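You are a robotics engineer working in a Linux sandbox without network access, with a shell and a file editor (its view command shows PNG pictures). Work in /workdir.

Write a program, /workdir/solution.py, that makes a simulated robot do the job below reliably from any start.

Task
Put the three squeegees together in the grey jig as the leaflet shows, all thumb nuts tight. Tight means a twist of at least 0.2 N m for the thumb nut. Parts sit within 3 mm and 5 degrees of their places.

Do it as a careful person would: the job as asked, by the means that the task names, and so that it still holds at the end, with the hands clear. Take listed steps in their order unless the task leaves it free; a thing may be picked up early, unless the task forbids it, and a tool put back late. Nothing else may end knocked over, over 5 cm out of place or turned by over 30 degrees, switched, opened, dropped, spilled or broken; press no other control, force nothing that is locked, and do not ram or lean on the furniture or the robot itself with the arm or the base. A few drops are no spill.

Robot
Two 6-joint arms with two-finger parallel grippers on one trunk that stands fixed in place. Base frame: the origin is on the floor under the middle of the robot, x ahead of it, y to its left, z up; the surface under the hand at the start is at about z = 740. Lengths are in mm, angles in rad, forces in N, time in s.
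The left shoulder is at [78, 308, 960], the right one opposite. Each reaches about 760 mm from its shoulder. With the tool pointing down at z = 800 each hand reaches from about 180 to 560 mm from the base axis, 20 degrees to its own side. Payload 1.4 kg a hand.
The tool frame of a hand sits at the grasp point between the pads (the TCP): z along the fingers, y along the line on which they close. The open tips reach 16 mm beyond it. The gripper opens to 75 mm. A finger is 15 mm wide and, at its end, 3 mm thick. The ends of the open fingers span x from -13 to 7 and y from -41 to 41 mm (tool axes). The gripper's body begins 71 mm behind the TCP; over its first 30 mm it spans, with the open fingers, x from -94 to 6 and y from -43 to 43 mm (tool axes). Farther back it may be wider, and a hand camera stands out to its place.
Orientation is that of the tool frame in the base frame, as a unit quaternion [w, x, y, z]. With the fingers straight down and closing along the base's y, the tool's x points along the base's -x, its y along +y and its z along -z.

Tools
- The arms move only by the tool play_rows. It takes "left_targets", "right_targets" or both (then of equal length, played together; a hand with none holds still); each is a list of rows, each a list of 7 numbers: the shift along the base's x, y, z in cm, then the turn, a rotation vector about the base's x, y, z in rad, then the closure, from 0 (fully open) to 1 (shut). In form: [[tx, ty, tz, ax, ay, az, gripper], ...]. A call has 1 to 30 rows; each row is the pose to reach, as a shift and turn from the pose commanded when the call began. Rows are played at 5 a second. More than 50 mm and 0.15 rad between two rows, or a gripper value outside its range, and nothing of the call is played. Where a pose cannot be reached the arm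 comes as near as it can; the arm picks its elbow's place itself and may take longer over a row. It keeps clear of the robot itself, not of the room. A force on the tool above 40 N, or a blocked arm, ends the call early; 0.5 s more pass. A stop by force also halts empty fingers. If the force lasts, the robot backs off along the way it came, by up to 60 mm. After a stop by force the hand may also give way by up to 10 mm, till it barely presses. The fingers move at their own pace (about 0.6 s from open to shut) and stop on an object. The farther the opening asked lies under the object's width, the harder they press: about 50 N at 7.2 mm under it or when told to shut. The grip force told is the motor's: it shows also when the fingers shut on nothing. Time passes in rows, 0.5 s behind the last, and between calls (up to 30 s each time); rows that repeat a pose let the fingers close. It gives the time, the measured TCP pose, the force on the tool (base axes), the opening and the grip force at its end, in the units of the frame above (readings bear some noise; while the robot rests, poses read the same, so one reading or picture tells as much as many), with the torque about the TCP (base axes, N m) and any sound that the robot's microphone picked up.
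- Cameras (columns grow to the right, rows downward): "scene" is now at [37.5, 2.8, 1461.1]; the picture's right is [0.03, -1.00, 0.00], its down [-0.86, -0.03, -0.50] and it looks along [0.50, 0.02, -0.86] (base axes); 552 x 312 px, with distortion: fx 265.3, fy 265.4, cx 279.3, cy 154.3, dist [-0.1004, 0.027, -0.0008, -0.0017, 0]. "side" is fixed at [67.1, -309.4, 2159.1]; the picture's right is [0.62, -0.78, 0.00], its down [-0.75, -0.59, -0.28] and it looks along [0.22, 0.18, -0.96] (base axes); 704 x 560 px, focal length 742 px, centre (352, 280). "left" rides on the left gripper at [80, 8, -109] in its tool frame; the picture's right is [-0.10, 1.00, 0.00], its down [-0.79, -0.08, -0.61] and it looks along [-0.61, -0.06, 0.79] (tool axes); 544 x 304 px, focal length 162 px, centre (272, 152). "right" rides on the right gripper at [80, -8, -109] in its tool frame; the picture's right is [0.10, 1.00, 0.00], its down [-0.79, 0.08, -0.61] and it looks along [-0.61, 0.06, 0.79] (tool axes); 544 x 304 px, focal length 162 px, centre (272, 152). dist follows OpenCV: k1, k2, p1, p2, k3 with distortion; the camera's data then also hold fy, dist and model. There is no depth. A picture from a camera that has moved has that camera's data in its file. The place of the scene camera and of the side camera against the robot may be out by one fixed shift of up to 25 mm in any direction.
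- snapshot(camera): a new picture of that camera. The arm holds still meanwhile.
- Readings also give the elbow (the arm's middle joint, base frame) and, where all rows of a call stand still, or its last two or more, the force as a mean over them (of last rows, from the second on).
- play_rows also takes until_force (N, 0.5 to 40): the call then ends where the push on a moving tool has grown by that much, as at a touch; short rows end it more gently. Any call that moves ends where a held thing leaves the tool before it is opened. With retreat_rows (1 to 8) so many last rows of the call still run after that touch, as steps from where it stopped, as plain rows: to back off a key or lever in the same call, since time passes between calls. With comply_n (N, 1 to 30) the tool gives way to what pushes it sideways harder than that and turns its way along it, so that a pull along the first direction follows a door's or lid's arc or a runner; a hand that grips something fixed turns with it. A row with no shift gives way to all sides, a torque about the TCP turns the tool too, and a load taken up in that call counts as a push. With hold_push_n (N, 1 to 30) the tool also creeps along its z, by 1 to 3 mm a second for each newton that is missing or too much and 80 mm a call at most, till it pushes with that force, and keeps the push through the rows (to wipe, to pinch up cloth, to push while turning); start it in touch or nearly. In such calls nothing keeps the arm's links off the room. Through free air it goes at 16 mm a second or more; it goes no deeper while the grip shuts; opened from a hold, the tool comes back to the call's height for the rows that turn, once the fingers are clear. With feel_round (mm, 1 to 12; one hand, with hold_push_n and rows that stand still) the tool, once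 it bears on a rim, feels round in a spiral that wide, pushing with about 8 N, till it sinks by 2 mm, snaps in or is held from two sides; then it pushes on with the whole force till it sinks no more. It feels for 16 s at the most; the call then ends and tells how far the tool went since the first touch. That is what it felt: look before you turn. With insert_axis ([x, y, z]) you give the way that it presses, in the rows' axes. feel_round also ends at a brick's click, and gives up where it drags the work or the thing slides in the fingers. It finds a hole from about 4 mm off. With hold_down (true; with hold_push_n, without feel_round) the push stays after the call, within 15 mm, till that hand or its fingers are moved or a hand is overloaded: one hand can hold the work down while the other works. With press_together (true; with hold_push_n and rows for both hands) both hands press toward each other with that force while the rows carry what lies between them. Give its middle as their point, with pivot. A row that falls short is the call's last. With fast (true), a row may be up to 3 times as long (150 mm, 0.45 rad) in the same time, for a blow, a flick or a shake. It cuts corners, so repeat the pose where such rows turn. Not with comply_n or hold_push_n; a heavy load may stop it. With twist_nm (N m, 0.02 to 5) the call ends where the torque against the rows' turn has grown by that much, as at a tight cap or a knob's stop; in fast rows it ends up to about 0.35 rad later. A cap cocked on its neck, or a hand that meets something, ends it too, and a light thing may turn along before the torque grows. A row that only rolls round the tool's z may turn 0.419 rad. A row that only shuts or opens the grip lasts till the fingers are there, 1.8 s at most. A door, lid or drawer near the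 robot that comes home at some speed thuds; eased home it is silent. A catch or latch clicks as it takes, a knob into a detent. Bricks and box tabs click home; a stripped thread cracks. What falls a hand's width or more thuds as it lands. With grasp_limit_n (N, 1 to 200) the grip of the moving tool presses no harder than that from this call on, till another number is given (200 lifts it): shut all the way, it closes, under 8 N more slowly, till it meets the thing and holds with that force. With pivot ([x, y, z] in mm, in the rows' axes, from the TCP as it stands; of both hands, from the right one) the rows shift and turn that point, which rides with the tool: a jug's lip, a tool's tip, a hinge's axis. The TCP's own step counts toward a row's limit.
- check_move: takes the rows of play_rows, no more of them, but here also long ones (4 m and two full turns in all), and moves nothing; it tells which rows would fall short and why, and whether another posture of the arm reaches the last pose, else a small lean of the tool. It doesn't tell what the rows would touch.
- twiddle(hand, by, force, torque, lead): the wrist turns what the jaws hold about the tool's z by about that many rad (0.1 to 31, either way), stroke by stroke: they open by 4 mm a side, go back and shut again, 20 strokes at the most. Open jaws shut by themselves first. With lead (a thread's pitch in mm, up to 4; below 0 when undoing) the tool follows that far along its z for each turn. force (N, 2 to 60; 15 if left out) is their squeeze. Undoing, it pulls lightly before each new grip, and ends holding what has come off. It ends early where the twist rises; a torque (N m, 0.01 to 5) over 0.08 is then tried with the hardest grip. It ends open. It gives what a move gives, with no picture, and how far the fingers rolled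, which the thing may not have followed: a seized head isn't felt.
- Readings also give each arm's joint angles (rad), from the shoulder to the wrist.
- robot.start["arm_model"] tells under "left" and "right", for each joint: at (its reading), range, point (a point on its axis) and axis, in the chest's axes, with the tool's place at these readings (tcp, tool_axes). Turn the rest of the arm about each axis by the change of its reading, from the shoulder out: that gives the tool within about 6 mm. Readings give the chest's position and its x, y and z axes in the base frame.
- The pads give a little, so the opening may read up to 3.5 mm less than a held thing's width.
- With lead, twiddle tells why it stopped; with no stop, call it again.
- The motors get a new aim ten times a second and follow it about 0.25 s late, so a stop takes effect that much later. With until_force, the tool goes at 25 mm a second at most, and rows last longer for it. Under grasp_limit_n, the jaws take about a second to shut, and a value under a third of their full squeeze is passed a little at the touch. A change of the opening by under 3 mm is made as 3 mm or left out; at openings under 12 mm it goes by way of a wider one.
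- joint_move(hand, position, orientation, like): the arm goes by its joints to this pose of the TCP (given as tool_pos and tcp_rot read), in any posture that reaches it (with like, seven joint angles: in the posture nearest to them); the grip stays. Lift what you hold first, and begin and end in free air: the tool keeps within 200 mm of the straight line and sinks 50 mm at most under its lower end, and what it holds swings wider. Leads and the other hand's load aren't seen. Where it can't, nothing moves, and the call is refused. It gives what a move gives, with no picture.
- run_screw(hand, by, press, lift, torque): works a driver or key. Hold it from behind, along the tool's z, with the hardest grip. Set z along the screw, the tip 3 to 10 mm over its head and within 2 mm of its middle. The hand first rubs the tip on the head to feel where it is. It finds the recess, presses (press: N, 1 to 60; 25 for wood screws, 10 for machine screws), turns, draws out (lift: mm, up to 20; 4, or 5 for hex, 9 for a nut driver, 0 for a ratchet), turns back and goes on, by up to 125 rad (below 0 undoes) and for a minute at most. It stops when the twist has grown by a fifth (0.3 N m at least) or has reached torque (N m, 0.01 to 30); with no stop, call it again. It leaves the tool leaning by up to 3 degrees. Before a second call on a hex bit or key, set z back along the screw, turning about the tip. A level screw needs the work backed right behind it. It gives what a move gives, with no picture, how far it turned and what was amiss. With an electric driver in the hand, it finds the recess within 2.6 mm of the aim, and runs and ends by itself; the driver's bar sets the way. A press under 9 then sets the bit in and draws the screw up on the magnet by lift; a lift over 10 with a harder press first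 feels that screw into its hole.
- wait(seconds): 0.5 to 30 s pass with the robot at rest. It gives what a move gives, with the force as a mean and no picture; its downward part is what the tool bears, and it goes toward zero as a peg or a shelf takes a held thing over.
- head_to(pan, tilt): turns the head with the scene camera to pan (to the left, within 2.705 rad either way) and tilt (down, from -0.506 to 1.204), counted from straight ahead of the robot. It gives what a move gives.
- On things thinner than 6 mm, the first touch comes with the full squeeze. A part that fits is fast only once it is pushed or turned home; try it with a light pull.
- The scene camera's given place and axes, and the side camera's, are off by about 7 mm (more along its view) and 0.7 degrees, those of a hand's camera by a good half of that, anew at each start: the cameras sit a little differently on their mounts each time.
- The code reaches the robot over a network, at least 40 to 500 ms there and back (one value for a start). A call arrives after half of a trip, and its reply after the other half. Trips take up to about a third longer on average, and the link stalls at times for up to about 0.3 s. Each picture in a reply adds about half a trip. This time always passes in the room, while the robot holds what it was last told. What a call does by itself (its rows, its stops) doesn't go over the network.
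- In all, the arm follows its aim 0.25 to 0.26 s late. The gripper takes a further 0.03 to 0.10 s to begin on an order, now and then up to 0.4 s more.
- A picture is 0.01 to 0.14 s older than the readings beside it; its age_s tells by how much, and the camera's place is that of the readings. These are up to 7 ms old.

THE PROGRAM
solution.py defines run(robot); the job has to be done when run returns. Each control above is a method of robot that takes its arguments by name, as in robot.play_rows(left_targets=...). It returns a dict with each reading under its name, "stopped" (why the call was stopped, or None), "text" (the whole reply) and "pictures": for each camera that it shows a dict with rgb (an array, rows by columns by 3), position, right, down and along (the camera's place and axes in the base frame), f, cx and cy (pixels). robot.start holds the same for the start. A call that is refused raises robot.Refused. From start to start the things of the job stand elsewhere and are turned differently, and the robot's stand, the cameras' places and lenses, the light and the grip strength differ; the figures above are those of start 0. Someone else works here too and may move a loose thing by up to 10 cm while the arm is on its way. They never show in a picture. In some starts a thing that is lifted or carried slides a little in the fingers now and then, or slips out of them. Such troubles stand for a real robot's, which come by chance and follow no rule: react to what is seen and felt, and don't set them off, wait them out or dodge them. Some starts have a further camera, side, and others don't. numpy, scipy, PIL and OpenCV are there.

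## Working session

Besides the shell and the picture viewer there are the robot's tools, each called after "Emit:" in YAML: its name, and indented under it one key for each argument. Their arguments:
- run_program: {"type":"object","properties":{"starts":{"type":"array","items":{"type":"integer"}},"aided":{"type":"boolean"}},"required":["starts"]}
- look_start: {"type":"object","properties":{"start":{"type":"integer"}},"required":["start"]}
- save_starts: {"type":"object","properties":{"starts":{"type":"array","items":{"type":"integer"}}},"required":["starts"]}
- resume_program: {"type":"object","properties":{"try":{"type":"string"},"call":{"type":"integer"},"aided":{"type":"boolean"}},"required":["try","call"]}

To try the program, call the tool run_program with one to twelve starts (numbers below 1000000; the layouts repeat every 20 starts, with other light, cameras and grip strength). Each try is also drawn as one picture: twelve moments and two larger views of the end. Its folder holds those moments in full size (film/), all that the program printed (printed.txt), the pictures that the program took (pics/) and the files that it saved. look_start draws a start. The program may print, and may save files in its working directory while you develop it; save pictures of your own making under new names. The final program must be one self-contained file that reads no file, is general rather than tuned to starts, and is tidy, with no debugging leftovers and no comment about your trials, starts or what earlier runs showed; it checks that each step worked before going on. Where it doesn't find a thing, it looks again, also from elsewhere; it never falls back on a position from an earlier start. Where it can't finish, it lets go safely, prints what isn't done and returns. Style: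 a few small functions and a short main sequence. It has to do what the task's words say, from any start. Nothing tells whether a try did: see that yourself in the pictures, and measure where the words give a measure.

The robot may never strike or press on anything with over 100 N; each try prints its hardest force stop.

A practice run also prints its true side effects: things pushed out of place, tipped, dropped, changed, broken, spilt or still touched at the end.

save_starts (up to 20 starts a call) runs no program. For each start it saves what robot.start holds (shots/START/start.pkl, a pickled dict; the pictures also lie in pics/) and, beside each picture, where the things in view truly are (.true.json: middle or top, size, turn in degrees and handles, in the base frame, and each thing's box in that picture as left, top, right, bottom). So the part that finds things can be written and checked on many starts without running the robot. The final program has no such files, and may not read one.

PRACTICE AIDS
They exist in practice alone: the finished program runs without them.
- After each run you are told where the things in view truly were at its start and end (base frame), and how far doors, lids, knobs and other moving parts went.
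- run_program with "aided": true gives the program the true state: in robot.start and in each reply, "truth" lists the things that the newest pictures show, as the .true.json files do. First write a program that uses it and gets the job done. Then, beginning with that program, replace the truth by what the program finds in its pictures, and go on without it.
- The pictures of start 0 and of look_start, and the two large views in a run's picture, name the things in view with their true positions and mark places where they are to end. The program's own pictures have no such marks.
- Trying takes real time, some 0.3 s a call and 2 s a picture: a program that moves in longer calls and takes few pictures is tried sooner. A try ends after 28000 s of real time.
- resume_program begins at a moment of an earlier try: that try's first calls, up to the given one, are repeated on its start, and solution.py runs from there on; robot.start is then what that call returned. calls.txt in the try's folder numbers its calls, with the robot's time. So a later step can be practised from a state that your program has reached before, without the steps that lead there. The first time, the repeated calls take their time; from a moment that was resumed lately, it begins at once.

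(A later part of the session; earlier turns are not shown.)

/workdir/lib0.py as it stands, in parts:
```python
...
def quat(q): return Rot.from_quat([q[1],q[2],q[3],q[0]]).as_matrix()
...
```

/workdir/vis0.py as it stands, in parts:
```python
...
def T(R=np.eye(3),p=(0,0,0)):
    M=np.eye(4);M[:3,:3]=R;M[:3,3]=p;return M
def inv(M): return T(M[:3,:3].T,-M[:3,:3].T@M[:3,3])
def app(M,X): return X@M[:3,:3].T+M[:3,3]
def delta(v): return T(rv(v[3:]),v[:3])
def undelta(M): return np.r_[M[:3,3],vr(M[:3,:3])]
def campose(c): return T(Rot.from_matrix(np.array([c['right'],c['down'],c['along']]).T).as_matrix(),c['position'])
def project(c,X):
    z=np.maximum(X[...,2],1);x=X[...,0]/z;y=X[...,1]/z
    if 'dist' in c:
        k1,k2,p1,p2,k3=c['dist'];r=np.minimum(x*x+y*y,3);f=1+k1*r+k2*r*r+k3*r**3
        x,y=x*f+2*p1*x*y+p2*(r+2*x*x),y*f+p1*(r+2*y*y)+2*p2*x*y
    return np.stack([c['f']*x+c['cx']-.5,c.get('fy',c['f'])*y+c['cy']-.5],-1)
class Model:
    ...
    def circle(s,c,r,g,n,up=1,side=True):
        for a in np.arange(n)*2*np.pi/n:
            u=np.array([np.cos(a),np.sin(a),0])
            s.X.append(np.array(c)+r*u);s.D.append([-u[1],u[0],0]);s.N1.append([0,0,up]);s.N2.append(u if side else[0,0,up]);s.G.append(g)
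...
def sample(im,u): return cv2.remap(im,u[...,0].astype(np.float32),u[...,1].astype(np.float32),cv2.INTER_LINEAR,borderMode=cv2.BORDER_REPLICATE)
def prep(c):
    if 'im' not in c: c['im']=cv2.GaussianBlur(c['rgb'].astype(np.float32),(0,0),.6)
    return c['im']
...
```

```bash
cd /workdir; cat > tmp/fing.py <<'E'
import sys;sys.path.insert(0,'/workdir')
from vis0 import *
import pickle,glob
def nominal(h,r,c): return inv(T(quat(r[h+'_tcp_rot']),r[h+'_tool_pos']))@campose(c)
G=[];MN={'left':[],'right':[]};fs=[]
for f in sorted(glob.glob('shots/*/start.pkl')):
    d=pickle.load(open(f,'rb'))
    for h in MN:
        c=d['pictures'][h];MN[h].append(undelta(nominal(h,d,c)));G.append(dict(h=h,pics=[(c,d[h+'_grip_width'])]));fs.append(c['f'])
print('f',min(fs),max(fs),[('side' in pickle.load(open(f,'rb'))['pictures']) for f in glob.glob('shots/*/start.pkl')].count(False))
for h in MN: print(h,np.round(np.mean(MN[h],0),4).tolist(),np.std(MN[h],0))
MN={h:delta(np.mean(MN[h],0)) for h in MN}
for s in(6,12):
    d=pickle.load(open(f'runs/004_start{s}/log.pkl','rb'))['log']
    for h in MN: G.append(dict(h=h,pics=[(e['pic'],e['read'][h+'_grip_width']) for e in d if e['tag']=='grip' and e['h']==h and e['read'][h+'_grip_width']>8]))
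ZO=np.array([15,5,-8,-22,-36]);ZI=np.array([15,0,-20])
par=np.r_[[6,6,6,6,6],[3,5.5,10,17,25],[-7,-18,-40]].astype(float)
def pts(par,w):
    X=[];D=[]
    for s in(-1,1):
        O=np.c_[par[:5],s*(w/2+par[5:10]),ZO];I=np.c_[par[10:],np.full(3,s*w/2),ZI]
        for P,sg in((O,1),(I,-1)):
            for a,b in zip(P,P[1:]):
                for t in np.arange(.1,1,.2): X.append(a+(b-a)*t);D.append((b-a)*sg*s)
    return np.array(X),np.array(D)
def meas(c,M,par,w,r):
    X,D=pts(par,w);u=project(c,app(M,X));t=project(c,app(M,X+D*.01))-u;t/=np.linalg.norm(t,axis=1)[:,None];n=np.c_[t[:,1],-t[:,0]]
    im=prep(c).mean(2);s=np.arange(-r-1,r+1.01,.5);P=sample(im,u[:,None]+n[:,None]*s[None,:,None])
    Gd=(P[:,2:]-P[:,:-2]);s=s[1:-1];sc=Gd/(P[:,:-2]+10)**.5
    k=np.clip(sc.argmax(1),1,len(s)-2);j=np.arange(len(u))
    for _ in range(2): k=np.clip(k+(Gd[j,k+1]>Gd[j,k]),1,len(s)-2)
    a,b,d=Gd[j,k-1],Gd[j,k],Gd[j,k+1]
    return u+n*(s[k]+.5*np.clip(.5*(a-d)/np.minimum(a-2*b+d,-1e-6),-1,1))[:,None],n,np.clip((b-4)/15,0,1)
for g in G: g['x']=np.zeros(6)
for r in(10,10,8,6,5,4,3,3,2,2,2):
    H=np.eye(13)*.05;b=np.zeros(13);es=[]
    for g in G:
        for rep in range(2):
            ms=[meas(c,inv(MN[g['h']]@delta(g['x'])),par,w,r) for c,w in g['pics']]
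            def f(x,par): return np.r_[np.concatenate([((project(c,app(inv(MN[g['h']]@delta(x)),pts(par,w)[0]))-u)*n).sum(1) for (c,w),(u,n,_) in zip(g['pics'],ms)]),x[:3]/2.5*.3,x[3:]/.004*.3]
            e=f(g['x'],par);J=np.stack([f(g['x']+np.eye(6)[k]*1e-4,par)-e for k in range(6)],1)*1e4
            ww=np.sqrt(np.r_[np.concatenate([m[2] for m in ms])/(1+(e[:-6]/(r*.3))**2),np.ones(6)])
            if rep==1:
                Jd=np.stack([f(g['x'],par+np.eye(13)[k]*.01)-e for k in range(13)],1)*100*ww[:,None]
                Jw=J*ww[:,None];P=Jw@np.linalg.pinv(Jw);Jd-=P@Jd;H+=Jd.T@Jd;b+=Jd.T@(e*ww-P@(e*ww));es.append(np.median(np.abs(e[:-6])))
            g['x']=g['x']-np.linalg.lstsq(J*ww[:,None],e*ww,rcond=None)[0]
    par=par-np.linalg.solve(H,b)
    X=np.array([g['x'] for g in G]);print(r,np.mean(es).round(2),par,X.mean(0)[:3],X.std(0)[:3],np.degrees(X.std(0)[3:]))
print([g['x'][:3] for g in G[-4:]])
ims=[]
for g,k in((G[-4],0),(G[-3],2),(G[3],0),(G[8],0)):
    c,w=g['pics'][k];im=cv2.resize(cv2.convertScaleAbs(c['rgb'][...,::-1],alpha=1.6),None,fx=4,fy=4,interpolation=cv2.INTER_CUBIC)
    for p in project(c,app(inv(MN[g['h']]@delta(g['x'])),pts(par,w)[0])):cv2.circle(im,tuple(np.round(((p+.5)*4-.5)).astype(int)),2,(0,0,255),-1)
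    ims.append(im[440:1040,620:1560])
cv2.imwrite('tmp/z1.png',np.vstack([np.hstack(ims[i:i+2]) for i in(0,2)]))
E
time python3 tmp/fing.py
```

```text
f 162.3 162.3 0
left [79.7222, 7.4115, -109.3133, -0.4969, -0.5474, 1.6018] [0.18 0.18 0.15 0.   0.   0.  ]
right [80.9808, -8.6468, -108.9689, -0.5332, -0.484, 1.4151] [0.17 0.18 0.15 0.   0.   0.  ]
10 0.94 [  5.89   5.57   5.73   5.89   6.55   3.31   5.02   7.49  13.16  18.08  -8.32 -20.71 -31.74] [-0.12 -9.16  4.85] [2.17 1.99 4.69] [0.76 0.26 0.59]
10 0.19 [  6.     5.68   5.5    5.99   6.02   3.12   5.06   7.41  12.66  18.54  -7.22 -19.68 -32.32] [-0.02 -2.1   2.67] [2.27 2.26 4.68] [0.33 0.15 0.21]
8 0.14 [  5.68   5.84   5.46   6.22   6.04   3.26   4.92   7.41  12.31  18.46  -7.   -19.45 -32.18] [-0.04 -1.43  2.  ] [2.3  2.23 4.68] [0.29 0.13 0.2 ]
6 0.12 [  5.8    5.78   5.5    6.15   6.11   3.13   4.93   7.39  12.35  18.37  -6.85 -19.37 -32.11] [-0.04 -1.39  1.88] [2.3  2.21 4.68] [0.25 0.12 0.19]
5 0.11 [  5.76   5.76   5.54   6.15   6.15   3.16   4.95   7.36  12.37  18.34  -6.83 -19.36 -32.09] [-0.04 -1.38  1.82] [2.29 2.2  4.68] [0.23 0.11 0.18]
4 0.11 [  5.75   5.75   5.53   6.15   6.14   3.16   4.96   7.38  12.36  18.36  -6.82 -19.35 -32.08] [-0.04 -1.42  1.83] [2.3  2.19 4.68] [0.21 0.1  0.18]
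3 0.1 [  5.73   5.73   5.51   6.13   6.13   3.16   4.96   7.39  12.38  18.36  -6.8  -19.34 -32.07] [-0.05 -1.43  1.85] [2.29 2.19 4.68] [0.2  0.1  0.18]
3 0.1 [  5.71   5.74   5.5    6.13   6.14   3.17   4.96   7.4   12.38  18.35  -6.79 -19.35 -32.06] [-0.05 -1.44  1.84] [2.29 2.19 4.67] [0.2  0.1  0.18]
2 0.1 [  5.67   5.72   5.47   6.12   6.11   3.18   4.96   7.41  12.37  18.36  -6.74 -19.33 -32.05] [-0.05 -1.45  1.86] [2.29 2.18 4.67] [0.19 0.1  0.18]
2 0.1 [  5.66   5.72   5.47   6.13   6.1    3.19   4.96   7.42  12.37  18.38  -6.76 -19.34 -32.06] [-0.05 -1.43  1.83] [2.29 2.18 4.67] [0.18 0.1  0.18]
2 0.1 [  5.66   5.72   5.46   6.12   6.11   3.19   4.96   7.42  12.38  18.35  -6.75 -19.34 -32.05] [-0.05 -1.44  1.84] [2.29 2.18 4.67] [0.18 0.1  0.18]
[array([2.21, 0.62, 1.04]), array([-3.97,  1.37, -7.4 ]), array([ 0.96, -2.22,  5.  ]), array([2.04, 0.19, 6.62])]
real	0m18.162s
user	0m21.357s
sys	0m0.468s
```

View /workdir/tmp/z1.png

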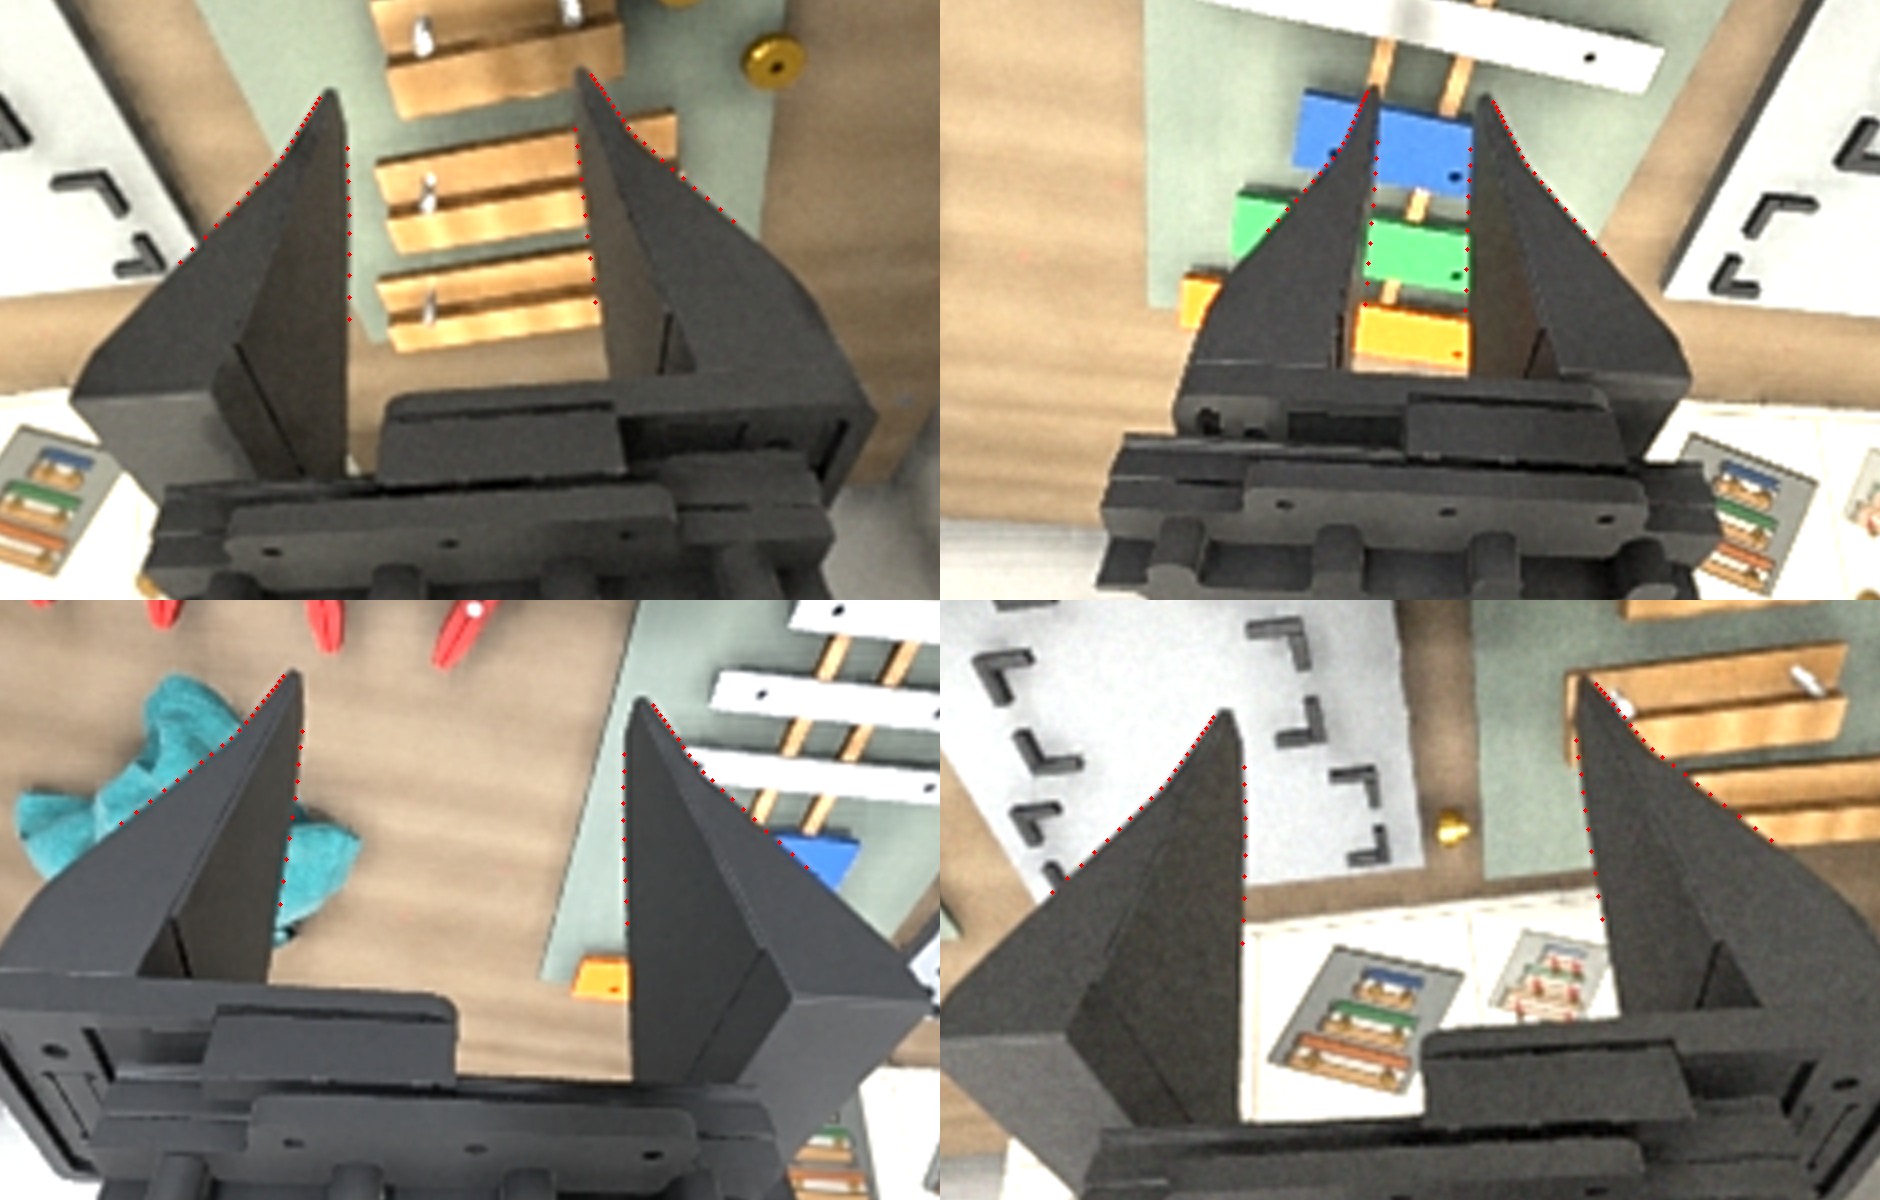

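```bash
cd /workdir; ls; cat lib0.py; cat solution.py
```

```text
__pycache__
lib0.py
pics
runs
shots
solution.py
start0
tmp
vis0.py
import numpy as np
from scipy.spatial.transform import Rotation as Rot
from scipy.optimize import least_squares
np.set_printoptions(precision=2,suppress=True,linewidth=160)
def rv(v): return Rot.from_rotvec(v).as_matrix()
def vr(R): return Rot.from_matrix(R).as_rotvec()
def quat(q): return Rot.from_quat([q[1],q[2],q[3],q[0]]).as_matrix()
def Rz(a): return rv([0,0,a])
DOWN=np.diag([-1.,1,-1])
Q0=np.array([0,0,np.pi/2,np.pi/2,np.pi/2,0])
LO=np.array([-2.58309,-1.53589,0.03491,-1.53589,0.03491,-2.05949]);HI=np.array([3.01942,2.05949,3.05433,1.53589,3.10669,2.05949])
def chain(h):
    s=1 if h=='left' else -1
    P=np.array([[60,0,919.1],[80,0,960],[80,0,1224],[325,0,1284],[364.5,0,1210],[325,0,1174.7],[281,0,1043.7]])+[0,300*s,0]
    A=np.array([[0,0,-s],[0,1,0],[0,1,0],[0,1,0],[s,0,0],[0,0,s]],float)
    return P,A
def fk(h,q,full=False):
    P,A=chain(h);R=np.eye(3);t=np.zeros(3);pts=[];ax=[]
    for i in range(6):
        pts.append(R@P[i]+t);ax.append(R@A[i])
        Ri=rv(A[i]*(q[i]-Q0[i]))
        t=t+R@(P[i]-Ri@P[i]);R=R@Ri
    if full: return R@P[6]+t,R@DOWN,np.array(pts),np.array(ax)
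    return R@P[6]+t,R@DOWN
def ik(h,p,R,q0=None):
    q0=np.array([0,.5,1.3,1.2,1.57,0]) if q0 is None else np.clip(q0,LO+1e-3,HI-1e-3)
    def f(q):
        a,B=fk(h,q);return np.r_[a-p,200*vr(B@R.T)]
    lo=LO.copy();lo[2]=.3
    r=least_squares(f,np.clip(q0,lo+1e-3,HI-1e-3),bounds=(lo,HI))
    return r.x,np.linalg.norm(r.fun)
def six(j): return np.delete(np.array(j),2)
class Arm:
    def __init__(s,robot,h):
        s.r=robot;s.h=h;s.last=robot.start;s.g=0.
        s.cp,s.cR=s.pose()
    def pose(s): return np.array(s.last[s.h+'_tool_pos']),quat(s.last[s.h+'_tcp_rot'])
    def q(s): return six(s.last[s.h+'_joint angles'])
    def shift(s,dp,dr=(0,0,0),g=None,step=30,astep=.12,hold=0,**kw):
        if g is not None: s.g=g
        dp=np.array(dp,float);dr=np.array(dr,float)
        n=int(max(1,np.ceil(np.linalg.norm(dp)/step),np.ceil(np.linalg.norm(dr)/astep)))
        rows=[list(dp*k/n/10)+list(dr*k/n)+[s.g] for k in range(1,n+1)]
        rows+=[rows[-1]]*hold
        s.last=s.r.play_rows(**{s.h+'_targets':rows},**kw)
        s.cp=s.cp+dp;s.cR=rv(dr)@s.cR
        return s.last
    def to(s,p,R,**kw):
        a,B=s.pose()
        return s.shift(np.array(p)-a,vr(R@B.T),**kw)
def tool(yaw=0,lean=0,az=0):
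    """tool down, turned by yaw, its tip leaning by lean towards azimuth az (deg)"""
    a=np.radians(az)
    return rv(np.radians(lean)*np.array([np.sin(a),-np.cos(a),0]))@Rz(np.radians(yaw))@DOWN
import sys,os,time,pickle
sys.path.insert(0,'/workdir')
from lib0 import *
def run(robot):
    L=Arm(robot,'left');R=Arm(robot,'right')
    def show(A,t=''):
        p,B=A.pose();r=A.last
        qc,_=ik(A.h,A.cp,A.cR,A.q())
        print(t,'pos',p,'err',p-A.cp,np.degrees(vr(B@A.cR.T)),'dq',np.degrees(A.q()-qc),'F',r[A.h+'_contact_force'],r['clock'])
    L.to([440,100,900],tool(50));show(L)
    L.to([440,100,820],tool(50));show(L)
    for i in range(2): L.shift([0,0,0],hold=3);show(L,'hold')
    for d in ([.5,0,0],)*5+([-.5,0,0],)*5+([0,.5,0],)*4+([0,-.5,0],)*4+([0,0,-.5],)*3+([2,0,0],[-2,0,0],[0,2,0],[0,-2,0]):
        L.shift(d);show(L,str(d))
    for d in (.005,)*4+(-.005,)*4:
        L.shift([0,0,0],[0,0,d]);show(L,'yaw %s'%d)
    R.to([400,-200,900],tool(0));show(R)
    R.to([400,-200,820],tool(85));show(R)
    for d in ([1,0,0],)*3+([-1,0,0],)*3+([0,1,0],)*2+([0,-1,0],)*2+([0,0,-5],)*2:
        R.shift(d);show(R,str(d))
    # look at the right fingers with the left camera
    L.to([400,160,900],tool(-60));L.to([400,70,950],tool(-90,35,-90));R.to([400,-40,900],tool(0));robot.snapshot(camera='left')
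    R.shift([0,0,0],g=1,hold=3)
    R.to([400,-70,900],tool(-60));robot.snapshot(camera='left')
```

```bash
cd /workdir; cat vis0.py; cat tmp/mont.py; cat tmp/tab.py
```

```text
import numpy as np, cv2
from lib0 import *
def T(R=np.eye(3),p=(0,0,0)):
    M=np.eye(4);M[:3,:3]=R;M[:3,3]=p;return M
def inv(M): return T(M[:3,:3].T,-M[:3,:3].T@M[:3,3])
def app(M,X): return X@M[:3,:3].T+M[:3,3]
def delta(v): return T(rv(v[3:]),v[:3])
def undelta(M): return np.r_[M[:3,3],vr(M[:3,:3])]
def campose(c): return T(Rot.from_matrix(np.array([c['right'],c['down'],c['along']]).T).as_matrix(),c['position'])
def project(c,X):
    z=np.maximum(X[...,2],1);x=X[...,0]/z;y=X[...,1]/z
    if 'dist' in c:
        k1,k2,p1,p2,k3=c['dist'];r=np.minimum(x*x+y*y,3);f=1+k1*r+k2*r*r+k3*r**3
        x,y=x*f+2*p1*x*y+p2*(r+2*x*x),y*f+p1*(r+2*y*y)+2*p2*x*y
    return np.stack([c['f']*x+c['cx']-.5,c.get('fy',c['f'])*y+c['cy']-.5],-1)
class Model:
    def __init__(s): s.X=[];s.D=[];s.N1=[];s.N2=[];s.G=[];s.solids=[]
    def edge(s,a,b,n1,n2,g,n):
        a=np.array(a,float);b=np.array(b,float)
        for t in (np.arange(n)+1)/(n+1):
            s.X.append(a+(b-a)*t);s.D.append((b-a)/np.linalg.norm(b-a));s.N1.append(n1);s.N2.append(n2);s.G.append(g)
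    def prism(s,prof,x0,x1,g,nl,ns,M=np.eye(4),convex=True):
        """profile (y,z) counter-clockwise, extruded along x"""
        k0=len(s.X);prof=np.array(prof,float);n=len(prof)
        e=np.roll(prof,-1,0)-prof;N=np.c_[np.zeros(n),e[:,1],-e[:,0]];N/=np.linalg.norm(N,axis=1)[:,None]
        for i in range(n):
            a,b=prof[i],prof[(i+1)%n]
            s.edge([x0,*a],[x1,*a],N[i-1],N[i],g,nl)
            s.edge([x0,*a],[x0,*b],N[i],[-1,0,0],g,ns[i]);s.edge([x1,*a],[x1,*b],N[i],[1,0,0],g,ns[i])
        for k in range(k0,len(s.X)):
            s.X[k]=app(M,s.X[k])
            for A in(s.D,s.N1,s.N2):A[k]=M[:3,:3]@np.array(A[k])
        if convex: s.solid(prof,x0,x1,M)
    def solid(s,prof,x0,x1,M=np.eye(4)):
        prof=np.array(prof,float);n=len(prof)
        e=np.roll(prof,-1,0)-prof;N=np.c_[np.zeros(n),e[:,1],-e[:,0]];N/=np.linalg.norm(N,axis=1)[:,None]
        d=np.r_[(N[:,1:]*prof).sum(1),-x0,x1];N=np.vstack([N,[-1,0,0],[1,0,0]])@M[:3,:3].T
        s.solids.append((N,d+N@M[:3,3]))
    def circle(s,c,r,g,n,up=1,side=True):
        for a in np.arange(n)*2*np.pi/n:
            u=np.array([np.cos(a),np.sin(a),0])
            s.X.append(np.array(c)+r*u);s.D.append([-u[1],u[0],0]);s.N1.append([0,0,up]);s.N2.append(u if side else[0,0,up]);s.G.append(g)
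    def done(s):
        for k in'X D N1 N2 G'.split(): setattr(s,k,np.array(getattr(s,k),float))
        return s
    def hides(s,eye,X):
        h=np.zeros(len(X),bool)
        for N,d in s.solids:
            a=N@eye-(d-.15);b=(X-eye)@N.T
            with np.errstate(all='ignore'): t=-a/b
            lo=np.where(b<0,t,0).max(1);hi=np.where(b>0,t,1).min(1)
            h|=(np.maximum(lo,0)<np.minimum(hi,1))
        return h
def rect(y0,y1,z0,z1): return[(y0,z0),(y1,z0),(y1,z1),(y0,z1)]
DIM=dict(jt=16,bh=7.5,bw=7.8,bl=27.7,c=.7,chw=2,chh=1.7,y0=-89.9,y1=5.1,y2=100.1,jx=129.4,jy=149.3,cw=5,ch=5,
         hb=8,hr=20,hy=-2,sy=-15,sr=2.6,sh=34,hw=28,rw=21,rt=7,ry=9,rr=3.3,bw2=11,bt=5,br=3.3,s0=30,s1=50,s2=70)
LEN=[100,150,200]
def jig(D=DIM):
    m=Model();m.prism(rect(-D['jy'],D['jy'],0,D['jt']),-D['jx'],D['jx'],0,40,[40,1,40,1])
    z0=D['jt'];z1=z0+D['bh']
    prof=[(0,z0),(D['bw'],z0),(D['bw'],z1),(D['chw'],z1),(0,z1-D['chh'])]
    for i in range(3):
        a=LEN[i]/2+D['c'];b=28+D['c'];cy=D['y%d'%i]
        for ang,h,w in((0,b,a),(1,a,b),(2,b,a),(3,a,b)):
            M=T(p=[0,cy,0])@T(Rz(ang*np.pi/2))@T(p=[0,h,0])
            e=w+D['bw']
            m.prism(prof,e-D['bl'],e,1,8,[2,2,2,1,1],M);m.prism(prof,-e,-e+D['bl'],1,8,[2,2,2,1,1],M)
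    return m.done()
def handle(i,D=DIM):
    m=Model();L=LEN[i]/2;w=D['hw']
    m.prism([(-w,0),(w,0),(w,D['hr']-D['ch']),(w-D['cw'],D['hr']),(D['hy'],D['hr']),(D['hy'],D['hb']),(-w,D['hb'])],-L,L,0,int(L/2),[14,5,2,7,3,8,2],convex=False)
    m.solid(rect(-w,w,0,D['hb']),-L,L);m.solid([(D['hy'],0),(w,0),(w,D['hr']-D['ch']),(w-D['cw'],D['hr']),(D['hy'],D['hr'])],-L,L)
    for sx in(-1,1):
        x=sx*D['s%d'%i];m.circle([x,D['sy'],D['sh']],D['sr'],2,12);m.solid(rect(D['sy']-2,D['sy']+2,0,D['sh']),x-2,x+2)
        m.circle([x,D['sy'],D['hb']],D['sr'],3,12,-1)
    return m.done()
def plate(i,w,t,y,r,s):
    m=Model();L=LEN[i]/2
    m.prism(rect(-w,w,0,t),-L,L,0,int(L/2),[10,1,10,1])
    for sx in(-1,1): m.circle([sx*s,y,t],r,2,16,side=False)
    return m.done()
def rubber(i,D=DIM): return plate(i,D['rw'],D['rt'],D['ry'],D['rr'],D['s%d'%i])
def bar(i,D=DIM): return plate(i,D['bw2'],D['bt'],0,D['br'],D['s%d'%i])
def gripmask(h,w=75):
    m=np.zeros((304,544),np.uint8)
    P=np.array([(232,130),(243,136),(244,232),(282,210),(324,208),(314,124),(328,126),(398,184),(420,222),(386,290),(386,304),(190,304),(188,250),(158,220),(166,196)])
    if h=='right':P=P*[-1,1]+[544,0]
    cv2.fillPoly(m,[P.astype(np.int32)],1);return cv2.dilate(m,np.ones((9,9)))
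def visible(m,M,c,mask=None):
    eye=inv(M)[:3,3];v=eye-m.X;v/=np.linalg.norm(v,axis=1)[:,None]
    f1=(v*m.N1).sum(1);f2=(v*m.N2).sum(1)
    Xc=app(M,m.X);u=project(c,Xc);H,W=c['rgb'].shape[:2]
    ok=((f1>0)|(f2>0))&(Xc[:,2]>20)&(u[:,0]>3)&(u[:,0]<W-4)&(u[:,1]>3)&(u[:,1]<H-4)
    i=np.flatnonzero(ok);i=i[~m.hides(eye,m.X[i])]
    if mask is not None: i=i[mask[u[i,1].astype(int),u[i,0].astype(int)]==0]
    t=project(c,app(M,m.X[i]+m.D[i]*.1))-u[i];t/=np.linalg.norm(t,axis=1)[:,None]+1e-9
    sil=(f1[i]>0)!=(f2[i]>0)
    return i,u[i],np.c_[t[:,1],-t[:,0]],sil
def sample(im,u): return cv2.remap(im,u[...,0].astype(np.float32),u[...,1].astype(np.float32),cv2.INTER_LINEAR,borderMode=cv2.BORDER_REPLICATE)
def prep(c):
    if 'im' not in c: c['im']=cv2.GaussianBlur(c['rgb'].astype(np.float32),(0,0),.6)
    return c['im']
def measure(c,u,n,r):
    im=prep(c);s=np.arange(-r-1,r+1.01,.5);t=np.c_[-n[:,1],n[:,0]]
    P=sum(sample(im,u[:,None]+n[:,None]*s[None,:,None]+k*t[:,None]) for k in(-1,0,1))/3
    G=np.linalg.norm(P[:,2:]-P[:,:-2],axis=2);s=s[1:-1]
    pk=(G[:,1:-1]>=G[:,:-2])&(G[:,1:-1]>G[:,2:])
    sc=np.where(pk,G[:,1:-1],0)*np.exp(-.5*(s[1:-1]/r)**2)
    k=sc.argmax(1)+1;j=np.arange(len(u))
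    a,b,d=G[j,k-1],G[j,k],G[j,k+1]
    return s[k]+.5*np.clip(.5*(a-d)/np.minimum(a-2*b+d,-1e-6),-1,1),np.where(sc.max(1)>0,b,0)
def matches(m,M,c,mask,r,silonly=()):
    i,u,n,sil=visible(m,M,c,mask)
    keep=sil|~np.isin(m.G[i],silonly)
    i,u,n,sil=i[keep],u[keep],n[keep],sil[keep]
    if len(i)<8: return i[:0],u[:0],n[:0],np.zeros(0)
    d,g=measure(c,u,n,r)
    return i,u+n*d[:,None],n,np.clip((g-4)/20,0,1)
def fit(m,M,c,mask,rs=(8,6,4,3,2,2,1.5),silonly=()):
    for r in rs:
        i,u,n,w=matches(m,M,c,mask,r,silonly)
        if len(i)<8:return M,0,0
        for it in range(4):
            X=app(M,m.X[i]);ctr=X.mean(0);e=((project(c,X)-u)*n).sum(1)
            J=np.stack([((project(c,app(delta(np.eye(6)[k]*1e-3),X-ctr)+ctr)-u)*n).sum(1)-e for k in range(6)],1)*1e3
            ww=w/(1+(e/(r*.25))**2)
            dv=-np.linalg.solve(J.T@(J*ww[:,None])+np.diag([.01]*3+[100]*3),J.T@(ww*e))
            M=T(p=ctr)@delta(dv)@T(p=-ctr)@M
    return M,((np.abs(e)<.7)&(w>.2)).mean(),len(i)
def coarse(m,M,c,mask,silonly=(),pred=None):
    """search camera rotation"""
    im=cv2.GaussianBlur(np.log(c['rgb'].astype(np.float32)+12),(0,0),1.3)
    gx=cv2.Sobel(im,-1,1,0)/8;gy=cv2.Sobel(im,-1,0,1)/8
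    i,u,n,sil=visible(m,M,c,mask)
    keep=sil|~np.isin(m.G[i],silonly);i,n=i[keep],n[keep]
    if len(i)<8:return[M]
    X=app(M,m.X[i]);a=np.radians(np.arange(-9,9.1,.75));b=np.radians(np.arange(-6,6.1,1.5))
    V=np.stack(np.meshgrid(a,a,b),-1).reshape(-1,3);R=Rot.from_rotvec(V).as_matrix()
    U=project(c,np.einsum('kij,nj->kni',R,X))
    g=np.linalg.norm(sample(gx,U)*n[:,0,None]+sample(gy,U)*n[:,1,None],axis=2)
    g=np.minimum(g,.15)*(sample(mask,U)==0)
    al=np.abs(m.D[i,0])>.9;sc=g[:,al].mean(1)*g[:,~al].mean(1) if al.any() and (~al).any() else g.mean(1);out=[]
    for _ in range(4):
        k=sc.argmax();out.append(T(R[k])@M);sc[np.linalg.norm(V-V[k],axis=1)<.035]=0
    return out
def draw(c,items,mask=None,k=3,silonly=()):
    im=cv2.resize(c['rgb'][...,::-1],None,fx=k,fy=k,interpolation=cv2.INTER_CUBIC)
    for m,M in items:
        i,u,n,sil=visible(m,M,c,mask)
        for p,s in zip(u,sil): cv2.circle(im,tuple(np.round(((p+.5)*k-.5)*8).astype(int)),8,(0,0,255) if s else(255,0,255),-1,cv2.LINE_AA,3)
    return im
def objpose(t):
    return T(Rz(np.radians(t['yaw'])),np.array(t['centre'])-[0,0,t['size'][2]/2])
import cv2,sys,numpy as np,os
# mont.py out cols scale [crop x0,y0,x1,y1 or -] files...
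out,cols,k,crop=sys.argv[1],int(sys.argv[2]),float(sys.argv[3]),sys.argv[4]
ims=[]
for f in sys.argv[5:]:
    im=cv2.imread(f)
    if crop!='-':
        x0,y0,x1,y1=map(int,crop.split(','));im=im[y0:y1,x0:x1]
    im=cv2.resize(im,None,fx=k,fy=k,interpolation=cv2.INTER_CUBIC)
    cv2.putText(im,os.path.basename(f)[:-4],(3,14),0,.5,(0,255,255),1)
    ims.append(im)
H=max(i.shape[0] for i in ims);W=max(i.shape[1] for i in ims)
ims=[cv2.copyMakeBorder(i,0,H-i.shape[0],0,W-i.shape[1],0) for i in ims]
while len(ims)%cols: ims.append(np.zeros_like(ims[0]))
cv2.imwrite(out,np.vstack([np.hstack(ims[r:r+cols]) for r in range(0,len(ims),cols)]))
import json,glob,pickle,sys
for s in range(20):
    th={}
    for c in ['scene','side','left','right']:
        try: d=json.load(open(f'shots/{s}/pics/000_{c}.true.json'))
        except: continue
        for t in d['things']:
            th[(t['name'],tuple(t['centre']))]=t
    print('== start',s)
    out=[]
    for (n,c),t in sorted(th.items()):
        n=n.replace('squeegee ','').replace('clamp ','').replace('thumb ','')
        if n in('green rubber','blue rubber','medium bar','long bar'): continue
        out.append(f"{n}:{int(c[0])},{int(c[1])},{int(c[2])} y{int(t['yaw'])}"+(f" T{t['tilt']}" if t['tilt'] else ''))
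    print(' | '.join(out))
```

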